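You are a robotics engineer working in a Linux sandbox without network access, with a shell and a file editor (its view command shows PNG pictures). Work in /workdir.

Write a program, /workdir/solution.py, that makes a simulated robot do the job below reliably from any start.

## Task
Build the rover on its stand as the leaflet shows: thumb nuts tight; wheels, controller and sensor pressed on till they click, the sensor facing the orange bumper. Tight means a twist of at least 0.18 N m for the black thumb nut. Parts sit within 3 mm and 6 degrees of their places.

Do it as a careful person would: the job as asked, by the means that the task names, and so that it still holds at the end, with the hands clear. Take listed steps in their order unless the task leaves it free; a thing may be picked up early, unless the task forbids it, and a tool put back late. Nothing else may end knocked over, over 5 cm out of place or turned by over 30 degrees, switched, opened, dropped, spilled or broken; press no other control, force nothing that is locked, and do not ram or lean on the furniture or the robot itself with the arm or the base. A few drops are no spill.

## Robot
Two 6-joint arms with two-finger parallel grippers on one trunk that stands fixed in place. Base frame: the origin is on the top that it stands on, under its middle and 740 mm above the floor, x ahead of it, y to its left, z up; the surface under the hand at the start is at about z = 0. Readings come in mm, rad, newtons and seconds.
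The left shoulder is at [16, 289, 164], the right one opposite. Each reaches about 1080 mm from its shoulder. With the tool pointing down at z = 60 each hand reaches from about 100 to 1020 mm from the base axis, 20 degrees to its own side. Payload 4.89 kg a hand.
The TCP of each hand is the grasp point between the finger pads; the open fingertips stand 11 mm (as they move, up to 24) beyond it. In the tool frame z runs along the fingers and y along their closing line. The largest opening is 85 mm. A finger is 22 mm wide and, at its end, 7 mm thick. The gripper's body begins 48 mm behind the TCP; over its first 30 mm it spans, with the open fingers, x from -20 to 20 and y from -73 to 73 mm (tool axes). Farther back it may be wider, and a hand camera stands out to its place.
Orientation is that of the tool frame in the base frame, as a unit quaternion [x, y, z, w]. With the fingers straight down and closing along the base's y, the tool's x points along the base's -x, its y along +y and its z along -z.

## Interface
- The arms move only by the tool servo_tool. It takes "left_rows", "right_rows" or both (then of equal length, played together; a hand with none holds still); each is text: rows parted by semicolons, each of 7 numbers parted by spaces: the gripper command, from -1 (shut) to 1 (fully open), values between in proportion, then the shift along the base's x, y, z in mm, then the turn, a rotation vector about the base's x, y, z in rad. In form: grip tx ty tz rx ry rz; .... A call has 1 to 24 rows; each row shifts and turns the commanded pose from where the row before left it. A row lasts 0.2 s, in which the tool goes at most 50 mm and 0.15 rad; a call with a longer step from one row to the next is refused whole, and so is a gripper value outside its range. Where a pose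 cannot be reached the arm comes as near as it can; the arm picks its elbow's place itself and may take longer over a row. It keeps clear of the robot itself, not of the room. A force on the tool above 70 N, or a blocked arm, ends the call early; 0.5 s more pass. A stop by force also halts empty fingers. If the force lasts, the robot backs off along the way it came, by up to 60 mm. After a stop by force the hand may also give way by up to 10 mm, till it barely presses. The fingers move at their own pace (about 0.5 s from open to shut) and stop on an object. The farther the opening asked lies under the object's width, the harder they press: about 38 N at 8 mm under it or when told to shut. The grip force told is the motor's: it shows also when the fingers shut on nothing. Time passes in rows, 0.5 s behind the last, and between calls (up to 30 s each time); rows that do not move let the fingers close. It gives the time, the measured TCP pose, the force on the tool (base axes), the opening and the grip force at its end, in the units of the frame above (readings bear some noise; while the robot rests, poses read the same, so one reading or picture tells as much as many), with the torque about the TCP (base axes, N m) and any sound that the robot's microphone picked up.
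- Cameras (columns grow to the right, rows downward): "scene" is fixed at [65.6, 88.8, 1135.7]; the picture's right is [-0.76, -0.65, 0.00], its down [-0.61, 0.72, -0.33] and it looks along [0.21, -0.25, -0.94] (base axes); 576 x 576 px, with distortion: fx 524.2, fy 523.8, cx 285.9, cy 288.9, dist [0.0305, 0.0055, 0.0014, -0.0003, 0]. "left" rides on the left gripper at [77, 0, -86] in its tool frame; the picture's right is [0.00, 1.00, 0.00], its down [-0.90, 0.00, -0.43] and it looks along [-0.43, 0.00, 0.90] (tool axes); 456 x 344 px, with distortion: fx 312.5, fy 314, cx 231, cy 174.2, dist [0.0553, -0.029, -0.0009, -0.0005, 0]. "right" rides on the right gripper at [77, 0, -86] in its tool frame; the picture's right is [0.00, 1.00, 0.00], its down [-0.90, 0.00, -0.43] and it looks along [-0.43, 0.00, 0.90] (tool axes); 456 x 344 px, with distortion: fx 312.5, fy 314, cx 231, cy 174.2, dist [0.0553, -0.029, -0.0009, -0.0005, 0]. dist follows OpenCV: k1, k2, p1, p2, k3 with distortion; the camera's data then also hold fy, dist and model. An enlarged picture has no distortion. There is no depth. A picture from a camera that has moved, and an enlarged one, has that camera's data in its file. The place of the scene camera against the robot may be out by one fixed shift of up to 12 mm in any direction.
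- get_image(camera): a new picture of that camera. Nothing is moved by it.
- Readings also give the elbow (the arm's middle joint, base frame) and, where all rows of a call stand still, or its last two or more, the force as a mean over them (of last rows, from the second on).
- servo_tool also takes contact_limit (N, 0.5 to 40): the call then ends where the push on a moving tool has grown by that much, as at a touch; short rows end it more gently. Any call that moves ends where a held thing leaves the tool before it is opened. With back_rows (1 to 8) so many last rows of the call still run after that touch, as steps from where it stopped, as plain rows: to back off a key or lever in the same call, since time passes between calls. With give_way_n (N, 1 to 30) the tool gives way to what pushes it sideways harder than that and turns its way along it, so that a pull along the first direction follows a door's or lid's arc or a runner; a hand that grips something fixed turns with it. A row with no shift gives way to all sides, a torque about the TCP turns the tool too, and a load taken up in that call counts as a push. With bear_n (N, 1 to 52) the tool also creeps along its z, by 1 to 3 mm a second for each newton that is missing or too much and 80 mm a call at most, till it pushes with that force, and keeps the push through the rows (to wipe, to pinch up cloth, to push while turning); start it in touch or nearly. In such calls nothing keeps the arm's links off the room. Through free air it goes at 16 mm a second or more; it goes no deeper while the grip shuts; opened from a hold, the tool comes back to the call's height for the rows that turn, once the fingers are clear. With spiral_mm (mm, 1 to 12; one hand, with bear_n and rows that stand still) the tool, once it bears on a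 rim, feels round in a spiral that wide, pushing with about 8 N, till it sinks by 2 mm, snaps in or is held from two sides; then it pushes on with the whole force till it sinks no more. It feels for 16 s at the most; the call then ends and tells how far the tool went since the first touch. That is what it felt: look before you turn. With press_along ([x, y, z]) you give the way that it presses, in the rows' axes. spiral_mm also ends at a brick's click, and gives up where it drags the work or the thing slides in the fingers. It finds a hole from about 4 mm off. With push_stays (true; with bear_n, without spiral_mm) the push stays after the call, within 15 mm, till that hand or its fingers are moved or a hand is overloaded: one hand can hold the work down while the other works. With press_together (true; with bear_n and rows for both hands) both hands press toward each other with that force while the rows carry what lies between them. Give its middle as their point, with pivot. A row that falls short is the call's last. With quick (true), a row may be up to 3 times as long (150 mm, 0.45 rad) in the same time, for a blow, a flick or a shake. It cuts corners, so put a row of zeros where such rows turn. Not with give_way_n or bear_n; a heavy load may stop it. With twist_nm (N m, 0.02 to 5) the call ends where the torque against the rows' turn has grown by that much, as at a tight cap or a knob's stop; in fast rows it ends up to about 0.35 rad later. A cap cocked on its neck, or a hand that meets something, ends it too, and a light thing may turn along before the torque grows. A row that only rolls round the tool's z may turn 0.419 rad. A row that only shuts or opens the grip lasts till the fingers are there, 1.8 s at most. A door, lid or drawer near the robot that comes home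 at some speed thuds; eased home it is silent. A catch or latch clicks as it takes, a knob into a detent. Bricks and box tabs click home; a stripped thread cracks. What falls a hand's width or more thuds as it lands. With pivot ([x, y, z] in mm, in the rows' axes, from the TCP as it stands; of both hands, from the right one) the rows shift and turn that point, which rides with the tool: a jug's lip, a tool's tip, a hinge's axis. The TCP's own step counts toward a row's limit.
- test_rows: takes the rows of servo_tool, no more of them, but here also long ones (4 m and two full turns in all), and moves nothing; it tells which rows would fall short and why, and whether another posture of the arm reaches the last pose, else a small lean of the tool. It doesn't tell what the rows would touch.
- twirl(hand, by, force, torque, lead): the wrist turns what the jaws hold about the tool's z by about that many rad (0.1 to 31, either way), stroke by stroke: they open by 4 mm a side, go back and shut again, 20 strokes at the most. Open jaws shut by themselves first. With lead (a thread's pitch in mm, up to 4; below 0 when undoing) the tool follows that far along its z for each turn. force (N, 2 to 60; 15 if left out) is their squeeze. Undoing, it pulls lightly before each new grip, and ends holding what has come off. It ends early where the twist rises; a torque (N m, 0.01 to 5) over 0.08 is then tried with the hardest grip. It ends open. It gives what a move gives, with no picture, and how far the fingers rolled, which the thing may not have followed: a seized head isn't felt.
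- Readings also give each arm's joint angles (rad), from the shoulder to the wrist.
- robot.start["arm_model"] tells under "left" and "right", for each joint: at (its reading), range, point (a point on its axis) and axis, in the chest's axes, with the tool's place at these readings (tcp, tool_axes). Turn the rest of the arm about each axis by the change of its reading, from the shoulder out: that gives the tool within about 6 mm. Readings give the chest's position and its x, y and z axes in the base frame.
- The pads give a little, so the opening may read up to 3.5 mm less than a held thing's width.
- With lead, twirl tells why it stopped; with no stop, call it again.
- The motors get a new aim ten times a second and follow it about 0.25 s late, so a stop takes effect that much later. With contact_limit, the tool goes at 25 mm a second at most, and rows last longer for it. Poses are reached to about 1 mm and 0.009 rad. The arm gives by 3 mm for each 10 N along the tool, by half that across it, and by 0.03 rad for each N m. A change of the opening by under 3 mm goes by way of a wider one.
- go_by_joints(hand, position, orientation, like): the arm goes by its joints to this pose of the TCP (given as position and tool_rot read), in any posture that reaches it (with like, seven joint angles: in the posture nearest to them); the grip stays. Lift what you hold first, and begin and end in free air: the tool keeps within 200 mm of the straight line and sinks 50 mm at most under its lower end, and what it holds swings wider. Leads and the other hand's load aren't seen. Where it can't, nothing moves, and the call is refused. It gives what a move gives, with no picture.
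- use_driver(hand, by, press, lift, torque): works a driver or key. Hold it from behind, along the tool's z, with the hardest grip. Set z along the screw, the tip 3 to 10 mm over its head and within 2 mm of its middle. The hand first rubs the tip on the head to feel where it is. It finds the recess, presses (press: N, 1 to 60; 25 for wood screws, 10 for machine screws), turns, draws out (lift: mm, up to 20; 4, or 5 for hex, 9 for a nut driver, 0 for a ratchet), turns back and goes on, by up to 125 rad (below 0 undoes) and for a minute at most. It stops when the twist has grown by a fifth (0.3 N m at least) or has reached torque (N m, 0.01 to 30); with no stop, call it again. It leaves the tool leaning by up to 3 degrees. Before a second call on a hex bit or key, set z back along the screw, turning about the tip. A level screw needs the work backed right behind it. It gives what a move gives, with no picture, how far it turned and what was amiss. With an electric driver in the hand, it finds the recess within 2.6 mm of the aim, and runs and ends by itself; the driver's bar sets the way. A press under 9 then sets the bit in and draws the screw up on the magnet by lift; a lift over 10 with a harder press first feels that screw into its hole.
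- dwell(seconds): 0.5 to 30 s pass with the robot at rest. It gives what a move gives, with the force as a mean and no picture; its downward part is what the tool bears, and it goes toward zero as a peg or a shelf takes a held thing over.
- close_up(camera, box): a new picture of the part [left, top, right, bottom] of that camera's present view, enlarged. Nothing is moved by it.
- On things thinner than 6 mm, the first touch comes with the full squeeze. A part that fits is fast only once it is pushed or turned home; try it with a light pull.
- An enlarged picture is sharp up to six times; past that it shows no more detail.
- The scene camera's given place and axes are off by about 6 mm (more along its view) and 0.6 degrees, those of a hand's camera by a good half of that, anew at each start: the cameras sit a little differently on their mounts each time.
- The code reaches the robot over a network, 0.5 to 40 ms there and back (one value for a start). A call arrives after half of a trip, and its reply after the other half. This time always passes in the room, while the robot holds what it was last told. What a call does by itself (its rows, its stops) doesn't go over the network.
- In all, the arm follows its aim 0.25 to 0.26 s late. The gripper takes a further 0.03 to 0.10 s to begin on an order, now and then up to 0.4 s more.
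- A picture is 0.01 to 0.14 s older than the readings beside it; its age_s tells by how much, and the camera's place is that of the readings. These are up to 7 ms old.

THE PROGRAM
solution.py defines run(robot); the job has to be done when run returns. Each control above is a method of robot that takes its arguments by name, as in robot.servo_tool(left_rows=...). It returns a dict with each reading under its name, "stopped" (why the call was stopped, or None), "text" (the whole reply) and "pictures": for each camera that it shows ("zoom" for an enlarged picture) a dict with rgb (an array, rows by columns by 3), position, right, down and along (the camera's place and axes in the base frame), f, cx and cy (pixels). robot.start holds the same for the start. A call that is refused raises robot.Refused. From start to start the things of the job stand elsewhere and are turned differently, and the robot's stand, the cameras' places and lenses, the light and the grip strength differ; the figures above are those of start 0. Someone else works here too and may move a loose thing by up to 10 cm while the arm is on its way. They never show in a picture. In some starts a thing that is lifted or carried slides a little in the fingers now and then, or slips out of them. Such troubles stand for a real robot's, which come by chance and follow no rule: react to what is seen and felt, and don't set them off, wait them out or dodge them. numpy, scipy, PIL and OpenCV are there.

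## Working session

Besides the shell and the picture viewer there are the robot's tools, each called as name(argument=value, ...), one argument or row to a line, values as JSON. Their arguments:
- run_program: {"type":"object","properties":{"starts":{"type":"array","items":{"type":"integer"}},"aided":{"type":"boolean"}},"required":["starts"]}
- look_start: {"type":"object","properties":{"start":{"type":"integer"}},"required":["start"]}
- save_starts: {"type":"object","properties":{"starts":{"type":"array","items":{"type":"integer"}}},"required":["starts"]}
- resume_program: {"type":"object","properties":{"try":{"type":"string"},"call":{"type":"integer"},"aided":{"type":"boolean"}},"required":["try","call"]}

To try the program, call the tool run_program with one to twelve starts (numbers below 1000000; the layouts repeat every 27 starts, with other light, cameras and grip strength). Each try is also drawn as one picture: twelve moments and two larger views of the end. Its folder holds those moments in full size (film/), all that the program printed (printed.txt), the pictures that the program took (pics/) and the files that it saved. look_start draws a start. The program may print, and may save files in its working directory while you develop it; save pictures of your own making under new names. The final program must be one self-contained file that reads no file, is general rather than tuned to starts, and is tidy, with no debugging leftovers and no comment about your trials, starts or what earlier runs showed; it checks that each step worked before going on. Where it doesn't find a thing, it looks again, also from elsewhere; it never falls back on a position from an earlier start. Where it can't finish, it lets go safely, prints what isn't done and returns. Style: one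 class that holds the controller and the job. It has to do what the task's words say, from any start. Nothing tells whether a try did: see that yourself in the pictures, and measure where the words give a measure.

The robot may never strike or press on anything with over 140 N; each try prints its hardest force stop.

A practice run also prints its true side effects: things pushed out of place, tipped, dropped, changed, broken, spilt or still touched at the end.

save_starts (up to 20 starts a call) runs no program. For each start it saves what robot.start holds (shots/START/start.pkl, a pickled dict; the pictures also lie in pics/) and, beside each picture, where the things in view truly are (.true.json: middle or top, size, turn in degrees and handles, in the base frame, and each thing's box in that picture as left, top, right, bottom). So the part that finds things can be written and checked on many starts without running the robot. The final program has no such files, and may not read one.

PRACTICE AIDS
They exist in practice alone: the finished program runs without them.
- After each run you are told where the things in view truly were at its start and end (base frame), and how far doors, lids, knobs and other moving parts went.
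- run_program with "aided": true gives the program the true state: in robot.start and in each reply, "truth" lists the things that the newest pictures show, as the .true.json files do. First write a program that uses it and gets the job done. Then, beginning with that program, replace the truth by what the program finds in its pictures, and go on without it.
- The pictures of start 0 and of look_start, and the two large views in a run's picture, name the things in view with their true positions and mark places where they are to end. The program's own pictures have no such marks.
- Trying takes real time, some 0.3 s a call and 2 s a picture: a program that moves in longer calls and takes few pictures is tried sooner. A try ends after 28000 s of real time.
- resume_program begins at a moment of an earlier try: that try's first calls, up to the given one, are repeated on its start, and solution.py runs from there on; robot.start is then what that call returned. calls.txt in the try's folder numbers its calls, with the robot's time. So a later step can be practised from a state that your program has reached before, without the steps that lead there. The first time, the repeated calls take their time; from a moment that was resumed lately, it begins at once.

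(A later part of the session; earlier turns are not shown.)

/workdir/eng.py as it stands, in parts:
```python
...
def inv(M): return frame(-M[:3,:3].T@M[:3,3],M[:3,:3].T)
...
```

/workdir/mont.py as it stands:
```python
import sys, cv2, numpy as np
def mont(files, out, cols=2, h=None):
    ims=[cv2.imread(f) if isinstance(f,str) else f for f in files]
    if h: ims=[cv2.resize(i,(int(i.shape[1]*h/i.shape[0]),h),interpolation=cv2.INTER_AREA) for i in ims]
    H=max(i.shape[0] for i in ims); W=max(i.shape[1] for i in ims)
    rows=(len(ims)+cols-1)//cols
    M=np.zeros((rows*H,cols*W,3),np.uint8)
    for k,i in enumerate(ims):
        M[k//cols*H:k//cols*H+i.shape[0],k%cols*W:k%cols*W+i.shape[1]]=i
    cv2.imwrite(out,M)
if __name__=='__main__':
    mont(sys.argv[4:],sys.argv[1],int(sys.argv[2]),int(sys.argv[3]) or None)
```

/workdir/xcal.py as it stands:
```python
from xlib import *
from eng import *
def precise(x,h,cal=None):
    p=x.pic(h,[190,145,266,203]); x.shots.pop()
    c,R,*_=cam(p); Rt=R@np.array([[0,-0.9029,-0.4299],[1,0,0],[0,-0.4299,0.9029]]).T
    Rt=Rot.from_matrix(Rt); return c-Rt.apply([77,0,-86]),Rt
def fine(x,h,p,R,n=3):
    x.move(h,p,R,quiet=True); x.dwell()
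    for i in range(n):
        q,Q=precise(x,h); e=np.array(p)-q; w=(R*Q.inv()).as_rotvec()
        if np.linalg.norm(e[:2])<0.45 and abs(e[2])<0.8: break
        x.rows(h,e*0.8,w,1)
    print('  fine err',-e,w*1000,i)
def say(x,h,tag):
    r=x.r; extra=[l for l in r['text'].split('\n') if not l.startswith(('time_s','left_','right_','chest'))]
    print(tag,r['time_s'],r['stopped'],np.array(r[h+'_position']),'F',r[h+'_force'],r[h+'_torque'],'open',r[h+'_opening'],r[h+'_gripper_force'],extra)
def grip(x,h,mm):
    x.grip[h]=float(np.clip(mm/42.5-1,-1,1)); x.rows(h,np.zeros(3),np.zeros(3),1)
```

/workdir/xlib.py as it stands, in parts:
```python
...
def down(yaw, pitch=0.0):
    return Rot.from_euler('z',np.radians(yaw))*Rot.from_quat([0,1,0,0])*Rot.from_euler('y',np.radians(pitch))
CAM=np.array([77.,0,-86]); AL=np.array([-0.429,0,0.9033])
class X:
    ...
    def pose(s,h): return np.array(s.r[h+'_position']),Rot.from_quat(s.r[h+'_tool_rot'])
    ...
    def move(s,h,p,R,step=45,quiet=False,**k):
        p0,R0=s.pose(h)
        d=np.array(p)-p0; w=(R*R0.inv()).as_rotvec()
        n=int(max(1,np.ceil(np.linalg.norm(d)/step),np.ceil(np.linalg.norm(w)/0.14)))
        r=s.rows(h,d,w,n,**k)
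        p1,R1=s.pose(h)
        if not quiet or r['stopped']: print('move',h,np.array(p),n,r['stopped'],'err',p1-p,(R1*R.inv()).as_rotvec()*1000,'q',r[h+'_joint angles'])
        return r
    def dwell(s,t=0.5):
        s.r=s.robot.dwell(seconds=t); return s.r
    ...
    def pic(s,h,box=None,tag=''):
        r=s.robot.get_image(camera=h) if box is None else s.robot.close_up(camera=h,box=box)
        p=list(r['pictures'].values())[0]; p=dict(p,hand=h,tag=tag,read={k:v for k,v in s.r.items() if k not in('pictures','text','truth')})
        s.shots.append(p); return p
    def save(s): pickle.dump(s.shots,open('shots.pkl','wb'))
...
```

run_program(
  starts=[1],
  aided=true,
)

```text
start 1: the program ran to its end; ended at 96 s after 119 calls; force stops 0; side effects: none; picture: runs/008_start1/film.png
truly, at the start (base frame, mm): yellow gear motor middle [173.0, 81.0, 11.0], turned -3.0 degrees; yellow gear motor middle [211.0, 140.0, 11.0], turned 164.0 degrees; yellow gear motor middle [262.0, -163.0, 11.0], turned 9.0 degrees; yellow gear motor middle [245.0, -278.0, 11.0], turned -147.0 degrees; blue battery pack middle [330.0, 139.0, 10.0], turned 89.0 degrees; wooden deck middle [508.0, -318.0, 26.0], turned -123.0 degrees; white spacer middle [394.0, 168.0, 12.0], turned -91.0 degrees; white spacer middle [179.0, -248.0, 12.0], turned -116.0 degrees; white spacer middle [97.0, 227.0, 12.0], turned -120.0 degrees; white spacer middle [312.0, 305.0, 12.0], turned -150.0 degrees; rover wheel middle [210.0, 227.0, 34.0], turned 8.0 degrees; rover wheel middle [202.0, 286.0, 34.0], turned -172.0 degrees; rover wheel middle [299.0, -387.0, 34.0], turned -29.0 degrees; rover wheel middle [270.0, -440.0, 34.0], turned 151.0 degrees; black thumb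 nut middle [324.0, -213.0, 9.0], turned -93.0 degrees; black thumb nut middle [162.0, -19.0, 9.0], turned 10.0 degrees
truly, at the end (base frame, mm): yellow gear motor middle [173.0, 81.0, 11.0], turned -3.0 degrees; yellow gear motor middle [345.0, 6.0, 55.0], turned -179.0 degrees; yellow gear motor middle [262.0, -163.0, 11.0], turned 9.0 degrees; blue battery pack middle [301.0, -50.0, 54.0], turned 90.0 degrees; wooden deck middle [508.0, -318.0, 26.0], turned -123.0 degrees; white spacer middle [389.0, -16.0, 56.0], turned -2.0 degrees; white spacer middle [97.0, 227.0, 12.0], turned -120.0 degrees; white spacer middle [312.0, 305.0, 12.0], turned -150.0 degrees; rover wheel middle [210.0, 227.0, 34.0], turned 8.0 degrees; rover wheel middle [202.0, 286.0, 34.0], turned -172.0 degrees; rover wheel middle [299.0, -387.0, 34.0], turned -29.0 degrees; rover wheel middle [270.0, -440.0, 34.0], turned 151.0 degrees; black thumb nut middle [324.0, -213.0, 9.0], turned -93.0 degrees; black thumb nut middle [162.0, -19.0, 9.0], turned 10.0 degrees; black thumb nut middle [176.0, -133.0, 9.0], turned 122.0 degrees; black thumb nut middle [452.0, -77.0, 9.0], turned -28.0 degrees
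 the row's line, as far along as the tool got"]
open 50.0 None [299.7 -50.5  71.4] F [-0.1, -0.6, -0.3] [0.0, -0.01, 0.0] open 48.1 0.1 ["left joints allow a turn about the tool's z of: [3.84, -2.094]"]
  fine err [ 0.31  0.13 -0.65] [ 0.28 -2.14 -3.24] 2
down 60.2 None [216.8 133.2  29. ] F [0.0, -1.1, 0.4] [-0.02, 0.0, 0.0] open 34.1 0.0 ["left joints allow a turn about the tool's z of: [3.316, -2.618]"]
shut 61.2 None [216.8 133.2  29.1] F [0.4, 0.0, 0.0] [-0.02, 0.01, 0.01] open 20.9 29.0 ["left joints allow a turn about the tool's z of: [3.316, -2.618]"]
up 63.5 None [216.5 132.9 139.1] F [0.3, 0.0, 0.5] [0.0, -0.01, 0.01] open 20.9 29.3 []
  fine err [-0.18 -0.1  -0.25] [ 4.52 -0.66  2.52] 0
place, want 74.3 68.8 stopped in row 6 (left hand): the force on the tool changed by as much as was asked; the commanded pose now lies on the row's line, as far along as the tool got [350.7   1.1  83. ] F [0.3, 0.2, -0.4] [0.0, 0.03, -0.01] open 20.9 28.5 ["left joints allow a turn about the tool's z of: [3.665, -2.269]", "stopped in row 6 (left hand): the force on the tool changed by as much as was asked; the commanded pose now lies on the row's line, as far along as the tool got"]
open 69.8 None [350.6   0.5  83.1] F [0.0, -0.2, 0.3] [0.0, -0.04, 0.01] open 29.5 0.0 ["left joints allow a turn about the tool's z of: [3.665, -2.269]"]
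  fine err [ 0.32 -0.95 -0.87] [ 0.41 -0.89 -1.16] 2
down 80.3 None [394.  166.4  30. ] F [-0.1, -0.4, -0.1] [0.0, -0.02, 0.03] open 29.5 0.1 ["left joints allow a turn about the tool's z of: [3.316, -2.618]"]
shut 81.3 None [394.  166.4  30. ] F [0.5, -0.1, 0.1] [0.02, 0.02, 0.01] open 14.8 28.7 ["left joints allow a turn about the tool's z of: [3.316, -2.618]"]
up 83.6 None [394.  166.2 141.2] F [-0.1, -0.4, -0.3] [0.04, -0.01, -0.02] open 14.8 28.8 []
  fine err [-0.38  0.15  0.03] [ 2.19 -3.8   0.3 ] 1
spacer 92.6 stopped in row 7 (left hand): the force on the tool changed by as much as was asked; the commanded pose now lies on the row's line, as far along as the tool got [388.6 -15.1 105.4] F [-0.3, -0.6, 0.4] [-0.02, 0.01, -0.01] open 14.8 28.5 ["left joints allow a turn about the tool's z of: [5.236, -0.698]", "stopped in row 7 (left hand): the force on the tool changed by as much as was asked; the commanded pose now lies on the row's line, as far along as the tool got"]
open 93.5 None [388.5 -14.3 105.6] F [-0.2, -0.1, -0.8] [-0.02, 0.0, 0.02] open 25.0 0.0 ["left joints allow a turn about the tool's z of: [5.236, -0.698]"]
```

View /workdir/tmp/a.png

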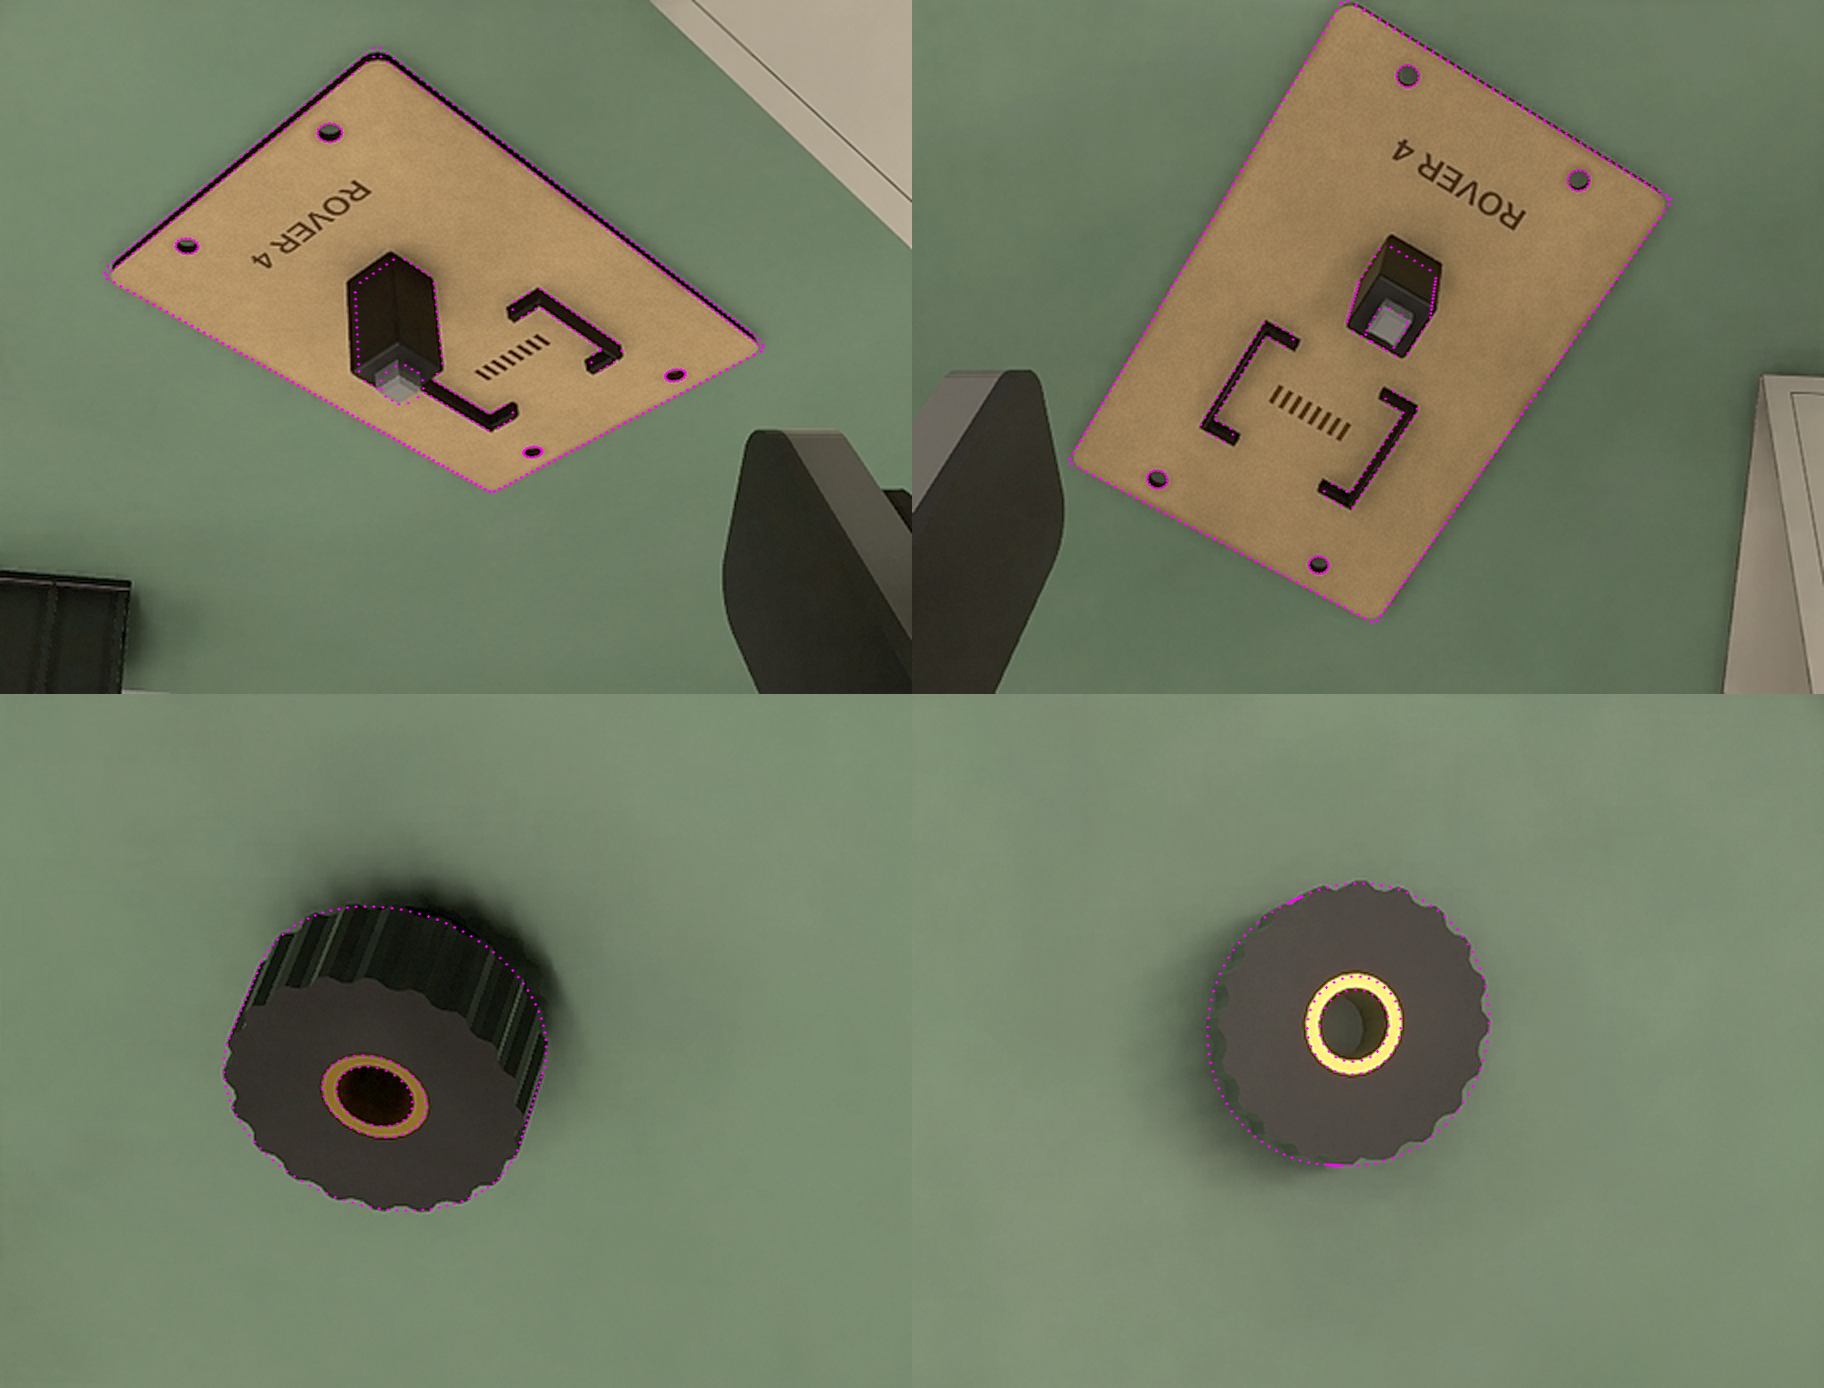

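```bash
cd /workdir && sed -e 's/\["left joints.*//' -e 's/the force on the tool changed.*tool got//' runs/008_start1/printed.txt | head -21 | cut -c1-170; python3 - <<'E'
from geo import *
S=pickle.load(open('runs/008_start1/shots.pkl','rb'))
print([(i,p['tag']) for i,p in enumerate(S)])
mont([S[i]['rgb'][:,:,::-1] for i in (3,7,9,10,11,13,15,16,18,20,22,24)],'tmp/b.png',4,280)
E
```

```text
g85 5.0 None [330.5 200.3 149.6] F [1.2, 0.0, -0.6] [-0.02, -0.02, 0.04] open 85.1 0.1 
g70 5.9 None [330.4 200.3 149.5] F [-0.1, 0.2, 0.0] [0.01, 0.0, 0.01] open 70.5 0.1 
g56 6.8 None [330.4 200.3 149.5] F [0.5, 0.4, 0.0] [-0.01, 0.03, -0.01] open 56.3 0.1 
g45 7.8 None [330.4 200.3 149.4] F [0.6, -0.3, 0.1] [-0.02, 0.02, 0.01] open 45.5 0.0 
g37 8.8 None [330.4 200.3 149.4] F [1.6, -1.1, 0.6] [-0.03, 0.0, 0.02] open 37.1 0.2 
g30 9.5 None [330.4 200.3 149.3] F [-0.3, -0.4, 0.0] [0.0, 0.01, -0.02] open 30.6 0.0 
g22 10.5 None [330.3 200.3 149.3] F [-0.1, -0.4, 0.2] [-0.01, -0.01, -0.03] open 22.5 0.1 
g15 11.4 None [330.3 200.2 149.2] F [0.3, 0.3, -0.6] [0.02, 0.01, 0.01] open 15.3 0.0 
g8 12.4 None [330.3 200.2 149.2] F [0.2, 1.0, 0.4] [0.01, 0.02, -0.01] open 8.9 0.0 
g0 13.3 None [330.3 200.2 149.6] F [-0.8, -0.5, 0.2] [0.0, 0.01, 0.02] open 0.0 23.6 
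touch closed 19.0 stopped in row 15 (left hand):  [399.2 259.7  23.9] F [-0.5, -0.5, 0.4] [0.01, -0.04, 0.03] open 0.0 22.8 
touch 40 23.6 stopped in row 12 (left hand):  [398.9 259.6  22.3] F [0.5, -1.9, 0.4] [0.01, -0.02, 0.01] open 39.7 0.1 
touch 62 28.6 stopped in row 14 (left hand):  [398.9 259.1  18.4] F [0.8, -1.0, 0.6] [0.02, -0.02, -0.01] open 62.0 0.1 
  fine err [ 0.14 -0.38  0.67] [-1.98  0.9  -2.09] 2
down 37.6 None [329.2 138.3  27.1] F [0.3, -0.2, 0.2] [-0.04, 0.0, -0.02] open 49.8 0.0 
shut 38.5 None [329.3 138.3  27.3] F [-0.7, 0.4, 1.1] [0.01, 0.01, 0.0] open 36.9 28.8 
up 40.9 None [330.  136.5 136.5] F [-0.2, 0.0, -0.7] [0.03, 0.01, -0.01] open 36.9 28.8 []
  fine err [-0.18 -0.16  0.62] [5.54 0.28 2.68] 2
place, want 71.3 49.1 stopped in row 12 (left hand):  [299.7 -50.5  71.4] F [-0.2, 0.3, 0.1] [0.01, -0.02, 0.02] open 36.9 29.1 
open 50.0 None [299.7 -50.5  71.4] F [-0.1, -0.6, -0.3] [0.0, -0.01, 0.0] open 48.1 0.1 
  fine err [ 0.31  0.13 -0.65] [ 0.28 -2.14 -3.24] 2
[(0, 'f85'), (1, 'f70'), (2, 'f56'), (3, 'f45'), (4, 'f37'), (5, 'f30'), (6, 'f22'), (7, 'f15'), (8, 'f8'), (9, 'f0'), (10, 'pre'), (11, 'held'), (12, 'held'), (13, 'over'), (14, 'after'), (15, 'pre'), (16, 'held'), (17, 'held'), (18, 'over'), (19, 'after'), (20, 'pre'), (21, 'held'), (22, 'held'), (23, 'over'), (24, 'over'), (25, 'after')]
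```

View /workdir/tmp/b.png

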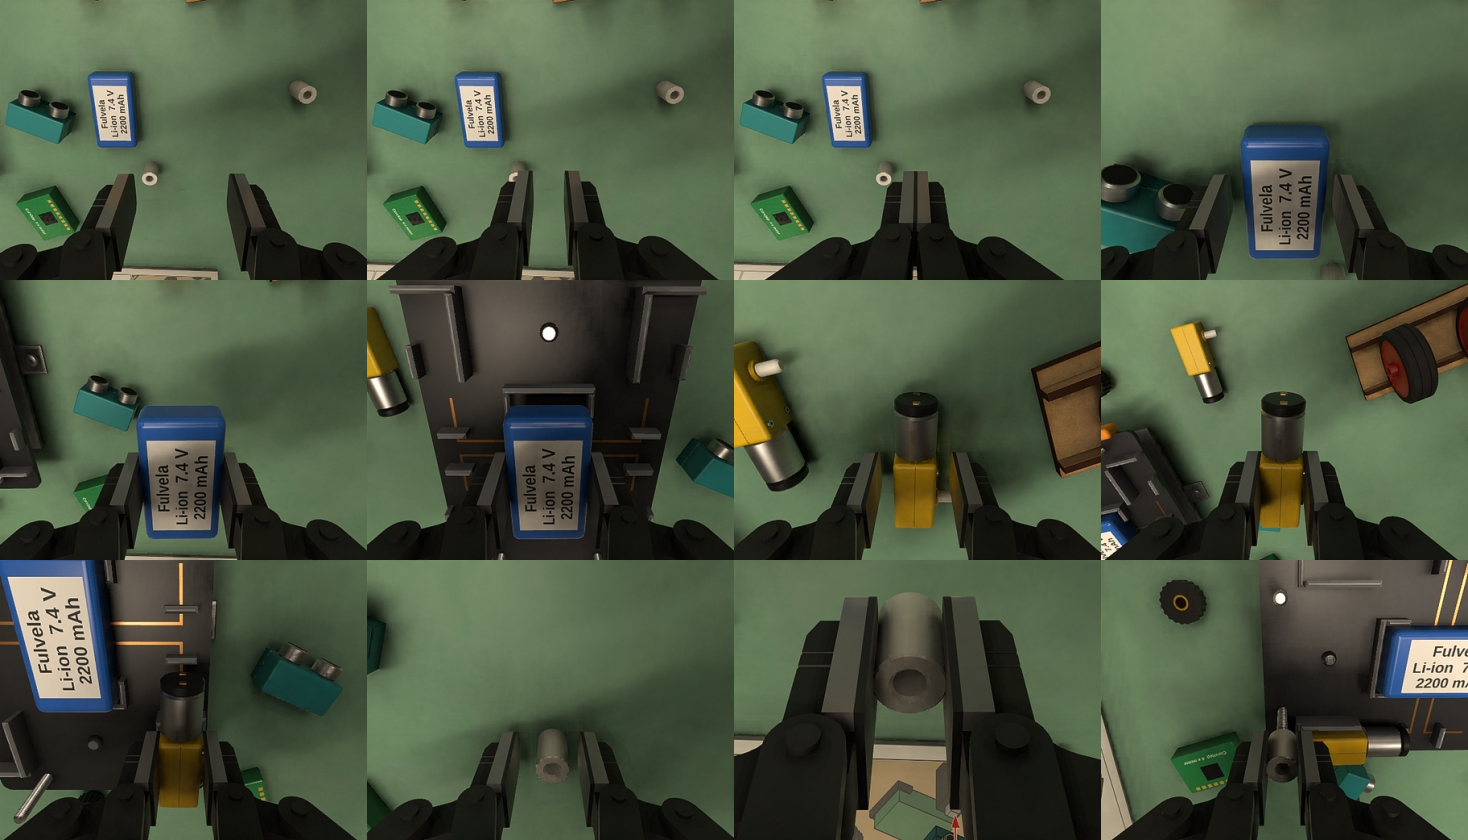

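```bash
cd /workdir && cat > solution.py <<'E'
import sys,os
sys.path.insert(0,'/workdir')
from xcal import *
def run(robot):
    x=X(robot); h='left'
    cmd,R0=precise(x,h); log=[]
    rng=np.random.default_rng(0)
    def go(goal,n,still=2):
        nonlocal cmd
        d=goal-cmd; cmd=goal
        x.r=robot.servo_tool(left_rows=';'.join(['1 '+' '.join('%.4f'%v for v in d/n)+' 0 0 0']*n+['1 0 0 0 0 0 0']*still))
        p,R=precise(x,h); log.append(np.r_[goal,d,p-goal,(R*R0.inv()).as_rotvec()*1000,x.r['left_joint angles']])
    for k in range(6):
        g=np.array([330,150,220.])+rng.uniform(-60,60,3); go(g,8)
        for i in range(5): go(cmd+(0,0,-5),2)
    for i in range(16): go(cmd+(0.25,0,0),1)
    for i in range(16): go(cmd+(-0.25,0,0),1)
    np.save('log.npy',log)
E
```

```text
(no output)
```

run_program(
  starts=[1],
  aided=true,
)

```text
start 1: the program ran to its end; ended at 93 s after 137 calls; force stops 0; side effects: none; picture: runs/009_start1/film.png
truly, at the start (base frame, mm): yellow gear motor middle [173.0, 81.0, 11.0], turned -3.0 degrees; yellow gear motor middle [211.0, 140.0, 11.0], turned 164.0 degrees; yellow gear motor middle [262.0, -163.0, 11.0], turned 9.0 degrees; yellow gear motor middle [245.0, -278.0, 11.0], turned -147.0 degrees; blue battery pack middle [330.0, 139.0, 10.0], turned 89.0 degrees; wooden deck middle [508.0, -318.0, 26.0], turned -123.0 degrees; white spacer middle [394.0, 168.0, 12.0], turned -91.0 degrees; white spacer middle [179.0, -248.0, 12.0], turned -116.0 degrees; white spacer middle [97.0, 227.0, 12.0], turned -120.0 degrees; white spacer middle [312.0, 305.0, 12.0], turned -150.0 degrees; rover wheel middle [210.0, 227.0, 34.0], turned 8.0 degrees; rover wheel middle [202.0, 286.0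, 34.0], turned -172.0 degrees; rover wheel middle [299.0, -387.0, 34.0], turned -29.0 degrees; rover wheel middle [270.0, -440.0, 34.0], turned 151.0 degrees; black thumb nut middle [324.0, -213.0, 9.0], turned -93.0 degrees; black thumb nut middle [162.0, -19.0, 9.0], turned 10.0 degrees
truly, at the end (base frame, mm): yellow gear motor middle [173.0, 81.0, 11.0], turned -3.0 degrees; yellow gear motor middle [211.0, 140.0, 11.0], turned 164.0 degrees; yellow gear motor middle [262.0, -163.0, 11.0], turned 9.0 degrees; yellow gear motor middle [245.0, -278.0, 11.0], turned -147.0 degrees; blue battery pack middle [330.0, 139.0, 10.0], turned 89.0 degrees; wooden deck middle [508.0, -318.0, 26.0], turned -123.0 degrees; white spacer middle [179.0, -248.0, 12.0], turned -116.0 degrees; white spacer middle [97.0, 227.0, 12.0], turned -120.0 degrees; white spacer middle [312.0, 305.0, 12.0], turned -150.0 degrees; rover wheel middle [210.0, 227.0, 34.0], turned 8.0 degrees; rover wheel middle [202.0, 286.0, 34.0], turned -172.0 degrees; rover wheel middle [299.0, -387.0, 34.0], turned -29.0 degrees; rover wheel middle [270.0, -440.0, 34.0], turned 151.0 degrees; black thumb nut middle [324.0, -213.0, 9.0], turned -93.0 degrees; black thumb nut middle [162.0, -19.0, 9.0], turned 10.0 degrees; black thumb nut middle [176.0, -133.0, 9.0], turned 122.0 degrees
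```

```bash
cd /workdir && python3 - <<'E'
import numpy as np
np.set_printoptions(precision=1,suppress=True,linewidth=200)
L=np.load('runs/009_start1/log.npy')
for i,l in enumerate(L): print(l[3:6],l[6:9],l[9:12],(l[12:][[0,1,3,4,5,6]]*1000).astype(int))
E
```

```text
[-169.3  -96.6 -110.4] [ 0.9  2.4 -0.7] [ 0.  -0.1  0.1] [ 466 -141 2183 2041 1571  466]
[ 0.  0. -5.] [0.7 1.2 0.1] [0.1 0.5 0.2] [ 469 -133 2190 2058 1571  469]
[ 0.  0. -5.] [-0.2  0.2 -0.3] [ 0.3  0.2 -0.1] [ 473 -126 2199 2073 1571  473]
[ 0.  0. -5.] [ 0.   0.1 -0.6] [ 0.1 -0.2  0.3] [ 473 -117 2208 2091 1571  473]
[ 0.  0. -5.] [-0.2  0.3 -0.6] [0.2 0.3 0.1] [ 473 -110 2217 2107 1571  473]
[ 0.  0. -5.] [-0.3  0.2 -0.3] [0.4 0.1 0.2] [ 473 -103 2224 2121 1571  473]
[-74.5  65.2 129.6] [-0.5 -0.8 -2.3] [0.4 0.  0.5] [ 393 -506 2145 1639 1571  393]
[ 0.  0. -5.] [-0.6 -0.9 -1.7] [-0.   0.1  0.2] [ 393 -506 2155 1649 1571  393]
[ 0.  0. -5.] [-0.4 -1.  -0.8] [ 0.2 -0.3 -0. ] [ 393 -504 2164 1660 1571  393]
[ 0.  0. -5.] [ 1.  -0.4  0.1] [0.3 0.1 0.1] [ 389 -501 2175 1672 1571  389]
[ 0.  0. -5.] [ 0.3 -0.5  0.4] [ 0.5 -0.3  0.3] [ 391 -501 2185 1684 1571  391]
[ 0.  0. -5.] [ 0.3  0.2 -0.1] [0.3 0.3 0.2] [ 389 -501 2199 1698 1571  387]
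[ 70.8 -10.1 -19.3] [-0.4 -0.2 -0.2] [ 0.2 -0.2  0.3] [ 340 -314 2145 1833 1571  340]
[ 0.  0. -5.] [ 0.6 -1.1 -0.2] [-0.2  0.1  0.3] [ 342 -307 2154 1847 1571  342]
[ 0.  0. -5.] [ 0.4 -1.   0.2] [ 0.1 -0.1  0.1] [ 342 -304 2164 1861 1571  342]
[ 0.  0. -5.] [ 0.6 -1.  -0.2] [-0.3 -0.2  0.2] [ 342 -298 2175 1876 1571  342]
[ 0.  0. -5.] [ 0.2 -1.1 -0.8] [0.1 0.2 0.2] [ 342 -295 2187 1892 1571  342]
[ 0.  0. -5.] [ 0.5 -1.1 -0.3] [0.2 0.1 0.1] [ 342 -290 2197 1908 1571  342]
[ 39.4  10.4 -39.9] [-0.3 -0.6  0.6] [-0.1  0.5  0.1] [ 281 -176 2222 2045 1571  281]
[ 0.  0. -5.] [0.5 0.  0.5] [-0.1  0.1 -0. ] [ 278 -169 2231 2063 1571  278]
[ 0.  0. -5.] [ 0.5 -0.6  0.5] [ 0.2 -0.  -0. ] [ 279 -161 2239 2079 1571  279]
[ 0.  0. -5.] [-0.5  0.3  0.2] [ 0.  -0.   0.2] [ 278 -155 2250 2094 1571  278]
[ 0.  0. -5.] [-0.5  0.1  0.4] [-0.1  0.2 -0.1] [ 278 -148 2260 2110 1571  278]
[ 0.  0. -5.] [-0.1  0.1 -0.3] [-0.1  0.   0.1] [ 278 -140 2269 2129 1571  278]
[ -9.3 -93.9 112.2] [-0.9 -0.4 -0.1] [0.  0.1 0.2] [ 504 -115 1934 1819 1571  504]
[ 0.  0. -5.] [-0.5  0.5  0.4] [-0.1  0.1  0.3] [ 503 -113 1946 1833 1571  503]
[ 0.  0. -5.] [-0.5 -0.2  0.3] [ 0.1 -0.1  0.4] [ 504 -108 1955 1847 1571  504]
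[ 0.  0. -5.] [ 0.3 -0.2  0.5] [ 0.2  0.2 -0.1] [ 503 -103 1963 1859 1571  503]
[ 0.  0. -5.] [ 0.  -0.1  0.5] [ 0.2 -0.1 -0. ] [ 504 -101 1974 1873 1571  504]
[ 0.  0. -5.] [ 0.2 -0.3  0.1] [0.1 0.1 0.1] [ 503  -96 1984 1888 1571  503]
[-81.8  99.6   2.4] [-0.3  0.4 -0.7] [-0.  -0.1  0.1] [ 346 -464 2234 1770 1571  346]
[ 0.  0. -5.] [-0.1  0.6 -0.3] [-0.1  0.3  0.3] [ 346 -463 2244 1784 1571  346]
[ 0.  0. -5.] [ 0.5 -0.6 -0.3] [0.3 0.1 0.2] [ 347 -454 2253 1799 1571  347]
[ 0.  0. -5.] [ 0.6  0.2 -0.1] [ 0.  -0.2  0.2] [ 346 -452 2265 1813 1571  346]
[ 0.  0. -5.] [ 0.5  0.2 -0.2] [0.1 0.2 0.5] [ 346 -449 2278 1829 1571  346]
[ 0.  0. -5.] [-0.4  0.1 -0.2] [ 0.2 -0.   0.3] [ 346 -447 2290 1843 1571  346]
[0.2 0.  0. ] [ 0.6 -0.1 -0.4] [0.1 0.  0.1] [ 346 -443 2288 1845 1571  346]
[0.2 0.  0. ] [ 0.2 -0.1 -0.4] [ 0.1 -0.   0.1] [ 346 -443 2288 1845 1571  346]
[0.2 0.  0. ] [-0.  -0.1 -0.4] [ 0.1 -0.   0.1] [ 346 -443 2288 1845 1571  346]
[0.2 0.  0. ] [-0.3 -0.1 -0.4] [ 0.1 -0.   0.1] [ 346 -443 2288 1845 1571  346]
[0.2 0.  0. ] [-0.5 -0.1 -0.4] [ 0.1 -0.   0.1] [ 346 -443 2288 1845 1571  346]
[0.2 0.  0. ] [ 0.1 -0.3 -0.4] [ 0.1 -0.   0.1] [ 344 -442 2286 1847 1571  344]
[0.2 0.  0. ] [-0.1 -0.3 -0.4] [ 0.2 -0.   0. ] [ 344 -442 2286 1847 1571  344]
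[0.2 0.  0. ] [-0.4 -0.3 -0.4] [ 0.1 -0.   0.1] [ 344 -442 2286 1847 1571  344]
[0.2 0.  0. ] [ 0.4 -0.2 -0.5] [ 0.2 -0.  -0. ] [ 344 -438 2286 1848 1571  344]
[0.2 0.  0. ] [ 0.2 -0.2 -0.5] [ 0.2 -0.1 -0. ] [ 344 -438 2286 1848 1571  344]
[0.2 0.  0. ] [-0.1 -0.2 -0.5] [ 0.2 -0.1 -0. ] [ 344 -438 2286 1848 1571  344]
[0.2 0.  0. ] [-0.3 -0.2 -0.5] [ 0.2 -0.1 -0. ] [ 344 -438 2286 1848 1571  344]
[0.2 0.  0. ] [-0.6 -0.2 -0.5] [ 0.2 -0.1 -0. ] [ 344 -438 2286 1848 1571  344]
[0.2 0.  0. ] [-0.8 -0.2 -0.5] [ 0.2 -0.1 -0. ] [ 344 -438 2286 1848 1571  344]
[0.2 0.  0. ] [-1.  -0.2  0.5] [ 0.2 -0.2 -0.2] [ 344 -440 2285 1845 1571  344]
[0.2 0.  0. ] [-1.2 -0.2  0.5] [ 0.2 -0.3 -0.2] [ 344 -440 2285 1845 1571  344]
[-0.2  0.   0. ] [-1.  -0.2  0.5] [ 0.2 -0.3 -0.2] [ 344 -440 2285 1845 1571  344]
[-0.2  0.   0. ] [-0.7 -0.2  0.5] [ 0.2 -0.3 -0.2] [ 344 -440 2285 1845 1571  344]
[-0.2  0.   0. ] [-0.6 -0.2 -0.6] [ 0.1  0.  -0.3] [ 344 -438 2286 1848 1571  344]
[-0.2  0.   0. ] [-0.4 -0.2 -0.6] [ 0.1  0.  -0.3] [ 344 -438 2286 1848 1571  344]
[-0.2  0.   0. ] [-0.1 -0.2 -0.6] [ 0.1  0.  -0.3] [ 344 -438 2286 1848 1571  344]
[-0.2  0.   0. ] [ 0.  -0.2  0.3] [ 0.   0.1 -0. ] [ 344 -440 2285 1845 1571  344]
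[-0.2  0.   0. ] [ 0.3 -0.2  0.3] [ 0.   0.1 -0. ] [ 344 -440 2285 1845 1571  344]
[-0.2  0.   0. ] [-0.5 -0.   0.3] [-0.1  0.2  0.3] [ 346 -442 2286 1843 1571  344]
[-0.2  0.   0. ] [-0.2  0.1 -0.7] [ 0.2 -0.1  0.3] [ 346 -442 2288 1847 1571  346]
[-0.2  0.   0. ] [-0.1 -1.2 -0.8] [0.3 0.2 0.3] [ 347 -438 2286 1848 1571  347]
[-0.2  0.   0. ] [ 0.4 -0.2 -0.7] [-0.1 -0.1  0.1] [ 346 -442 2288 1847 1571  346]
[-0.2  0.   0. ] [ 0.7 -0.2 -0.7] [-0.1 -0.1  0.1] [ 346 -442 2288 1847 1571  346]
[-0.2  0.   0. ] [-0.2 -0.  -0.7] [-0.   0.2  0.3] [ 346 -443 2290 1847 1571  346]
[-0.2  0.   0. ] [-0.   0.   0.2] [ 0.1 -0.1  0.3] [ 346 -445 2288 1843 1571  346]
[-0.2  0.   0. ] [0.2 0.  0.2] [ 0.2 -0.   0.3] [ 346 -445 2288 1843 1571  346]
[-0.2  0.   0. ] [ 0.7 -1.2  0.2] [ 0.  -0.4  0.2] [ 349 -442 2286 1845 1571  349]
```

```bash
cd /workdir && python3 - <<'E'
import json
for s in range(14):
    t=json.load(open(f'shots/{s}/pics/000_scene.true.json'))['things']
    print(s,[(*[int(v) for v in x['centre']],int(x['yaw']),x['tilt']) for x in t if x['name']=='rover wheel'])
E
cat > solution.py <<'E'
import sys,os
sys.path.insert(0,'/workdir')
from xlib import *
def run(robot):
    x=X(robot); truth=[]
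    def park(h):
        s=1 if h=='left' else -1
        x.move(h,[360,s*600,340],down(s*45),quiet=True)
    def view(h,c,yaw,pitch,tag,tiles=True):
        R=down(yaw,pitch); x.move(h,np.array(c)-R.apply(CAM),R,quiet=True); x.dwell(0.5)
        x.pic(h,[0,0,456,344],tag)
        if tiles:
            for b in ([0,0,228,172],[228,0,456,172],[0,130,228,302],[228,130,456,302]): x.pic(h,b,'tile')
    for h in ('left','right'):
        p,R=x.pose(h); x.move(h,[min(p[0],480),p[1],360],R,quiet=True)
    for h,s in (('left',1),('right',-1)):
        park('right' if s>0 else 'left')
        view(h,[330,s*330,440],0,15,'survey')
        view(h,[250,s*150,440],0,20,'survey')
        view(h,[300,s*30,440],-s*80,20,'survey')
        view(h,[280,0,300],-s*60,20,'cal',0)
        view(h,[200,0,260],0,0,'cal',0)
        view(h,[380,s*60,280],-s*140,5,'cal',0)
        view(h,[300,s*160,210],-s*90,-20,'cal',0)
        view(h,[250,-s*90,290],s*50,10,'cal',0)
        park(h)
    x.save()
E
```

```text
0 [(119, 230, 34, 3, 90), (165, -316, 34, 14, 90), (179, -374, 34, -166, 90)]
1 [(210, 227, 34, 8, 90), (202, 286, 34, -172, 90), (299, -387, 34, -29, 90), (270, -440, 34, 151, 90)]
2 [(111, 86, 34, 20, 90), (90, 143, 34, -160, 90), (215, -472, 34, 176, 90)]
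3 [(315, 145, 34, -4, 90), (319, 205, 34, 176, 90), (277, -325, 34, -22, 90), (254, -381, 34, 158, 90)]
4 [(102, 236, 34, -33, 90), (227, -303, 34, 1, 90), (229, -363, 34, -179, 90)]
5 [(181, 238, 34, 8, 90), (172, 298, 34, -172, 90), (217, -333, 34, 6, 90), (223, -393, 34, -174, 90)]
6 [(112, 211, 34, 16, 90), (96, 269, 34, -164, 90), (38, -293, 29, -180, 34)]
7 [(193, 274, 34, 16, 90), (176, 331, 34, -164, 90), (140, -256, 34, -1, 90), (140, -316, 34, 179, 90)]
8 [(232, 402, 34, 167, 90), (76, -211, 34, 37, 90), (112, -259, 34, -143, 90)]
9 [(127, 207, 34, 25, 90), (197, -250, 34, 15, 90), (213, -308, 34, -165, 90)]
10 [(333, 189, 34, 13, 90), (319, 247, 34, -167, 90), (232, -388, 34, 32, 90), (264, -439, 34, -148, 90)]
11 [(257, 360, 34, 31, 90), (226, 411, 34, -149, 90), (98, -189, 34, 1, 90), (99, -249, 34, -179, 90)]
12 [(228, 323, 34, 7, 90), (221, 382, 34, -173, 90), (311, -212, 34, -1, 90), (311, -272, 34, 179, 90)]
13 [(264, 350, 34, 21, 90), (243, 406, 34, -159, 90), (102, -118, 34, 15, 90), (118, -176, 34, -165, 90)]
```

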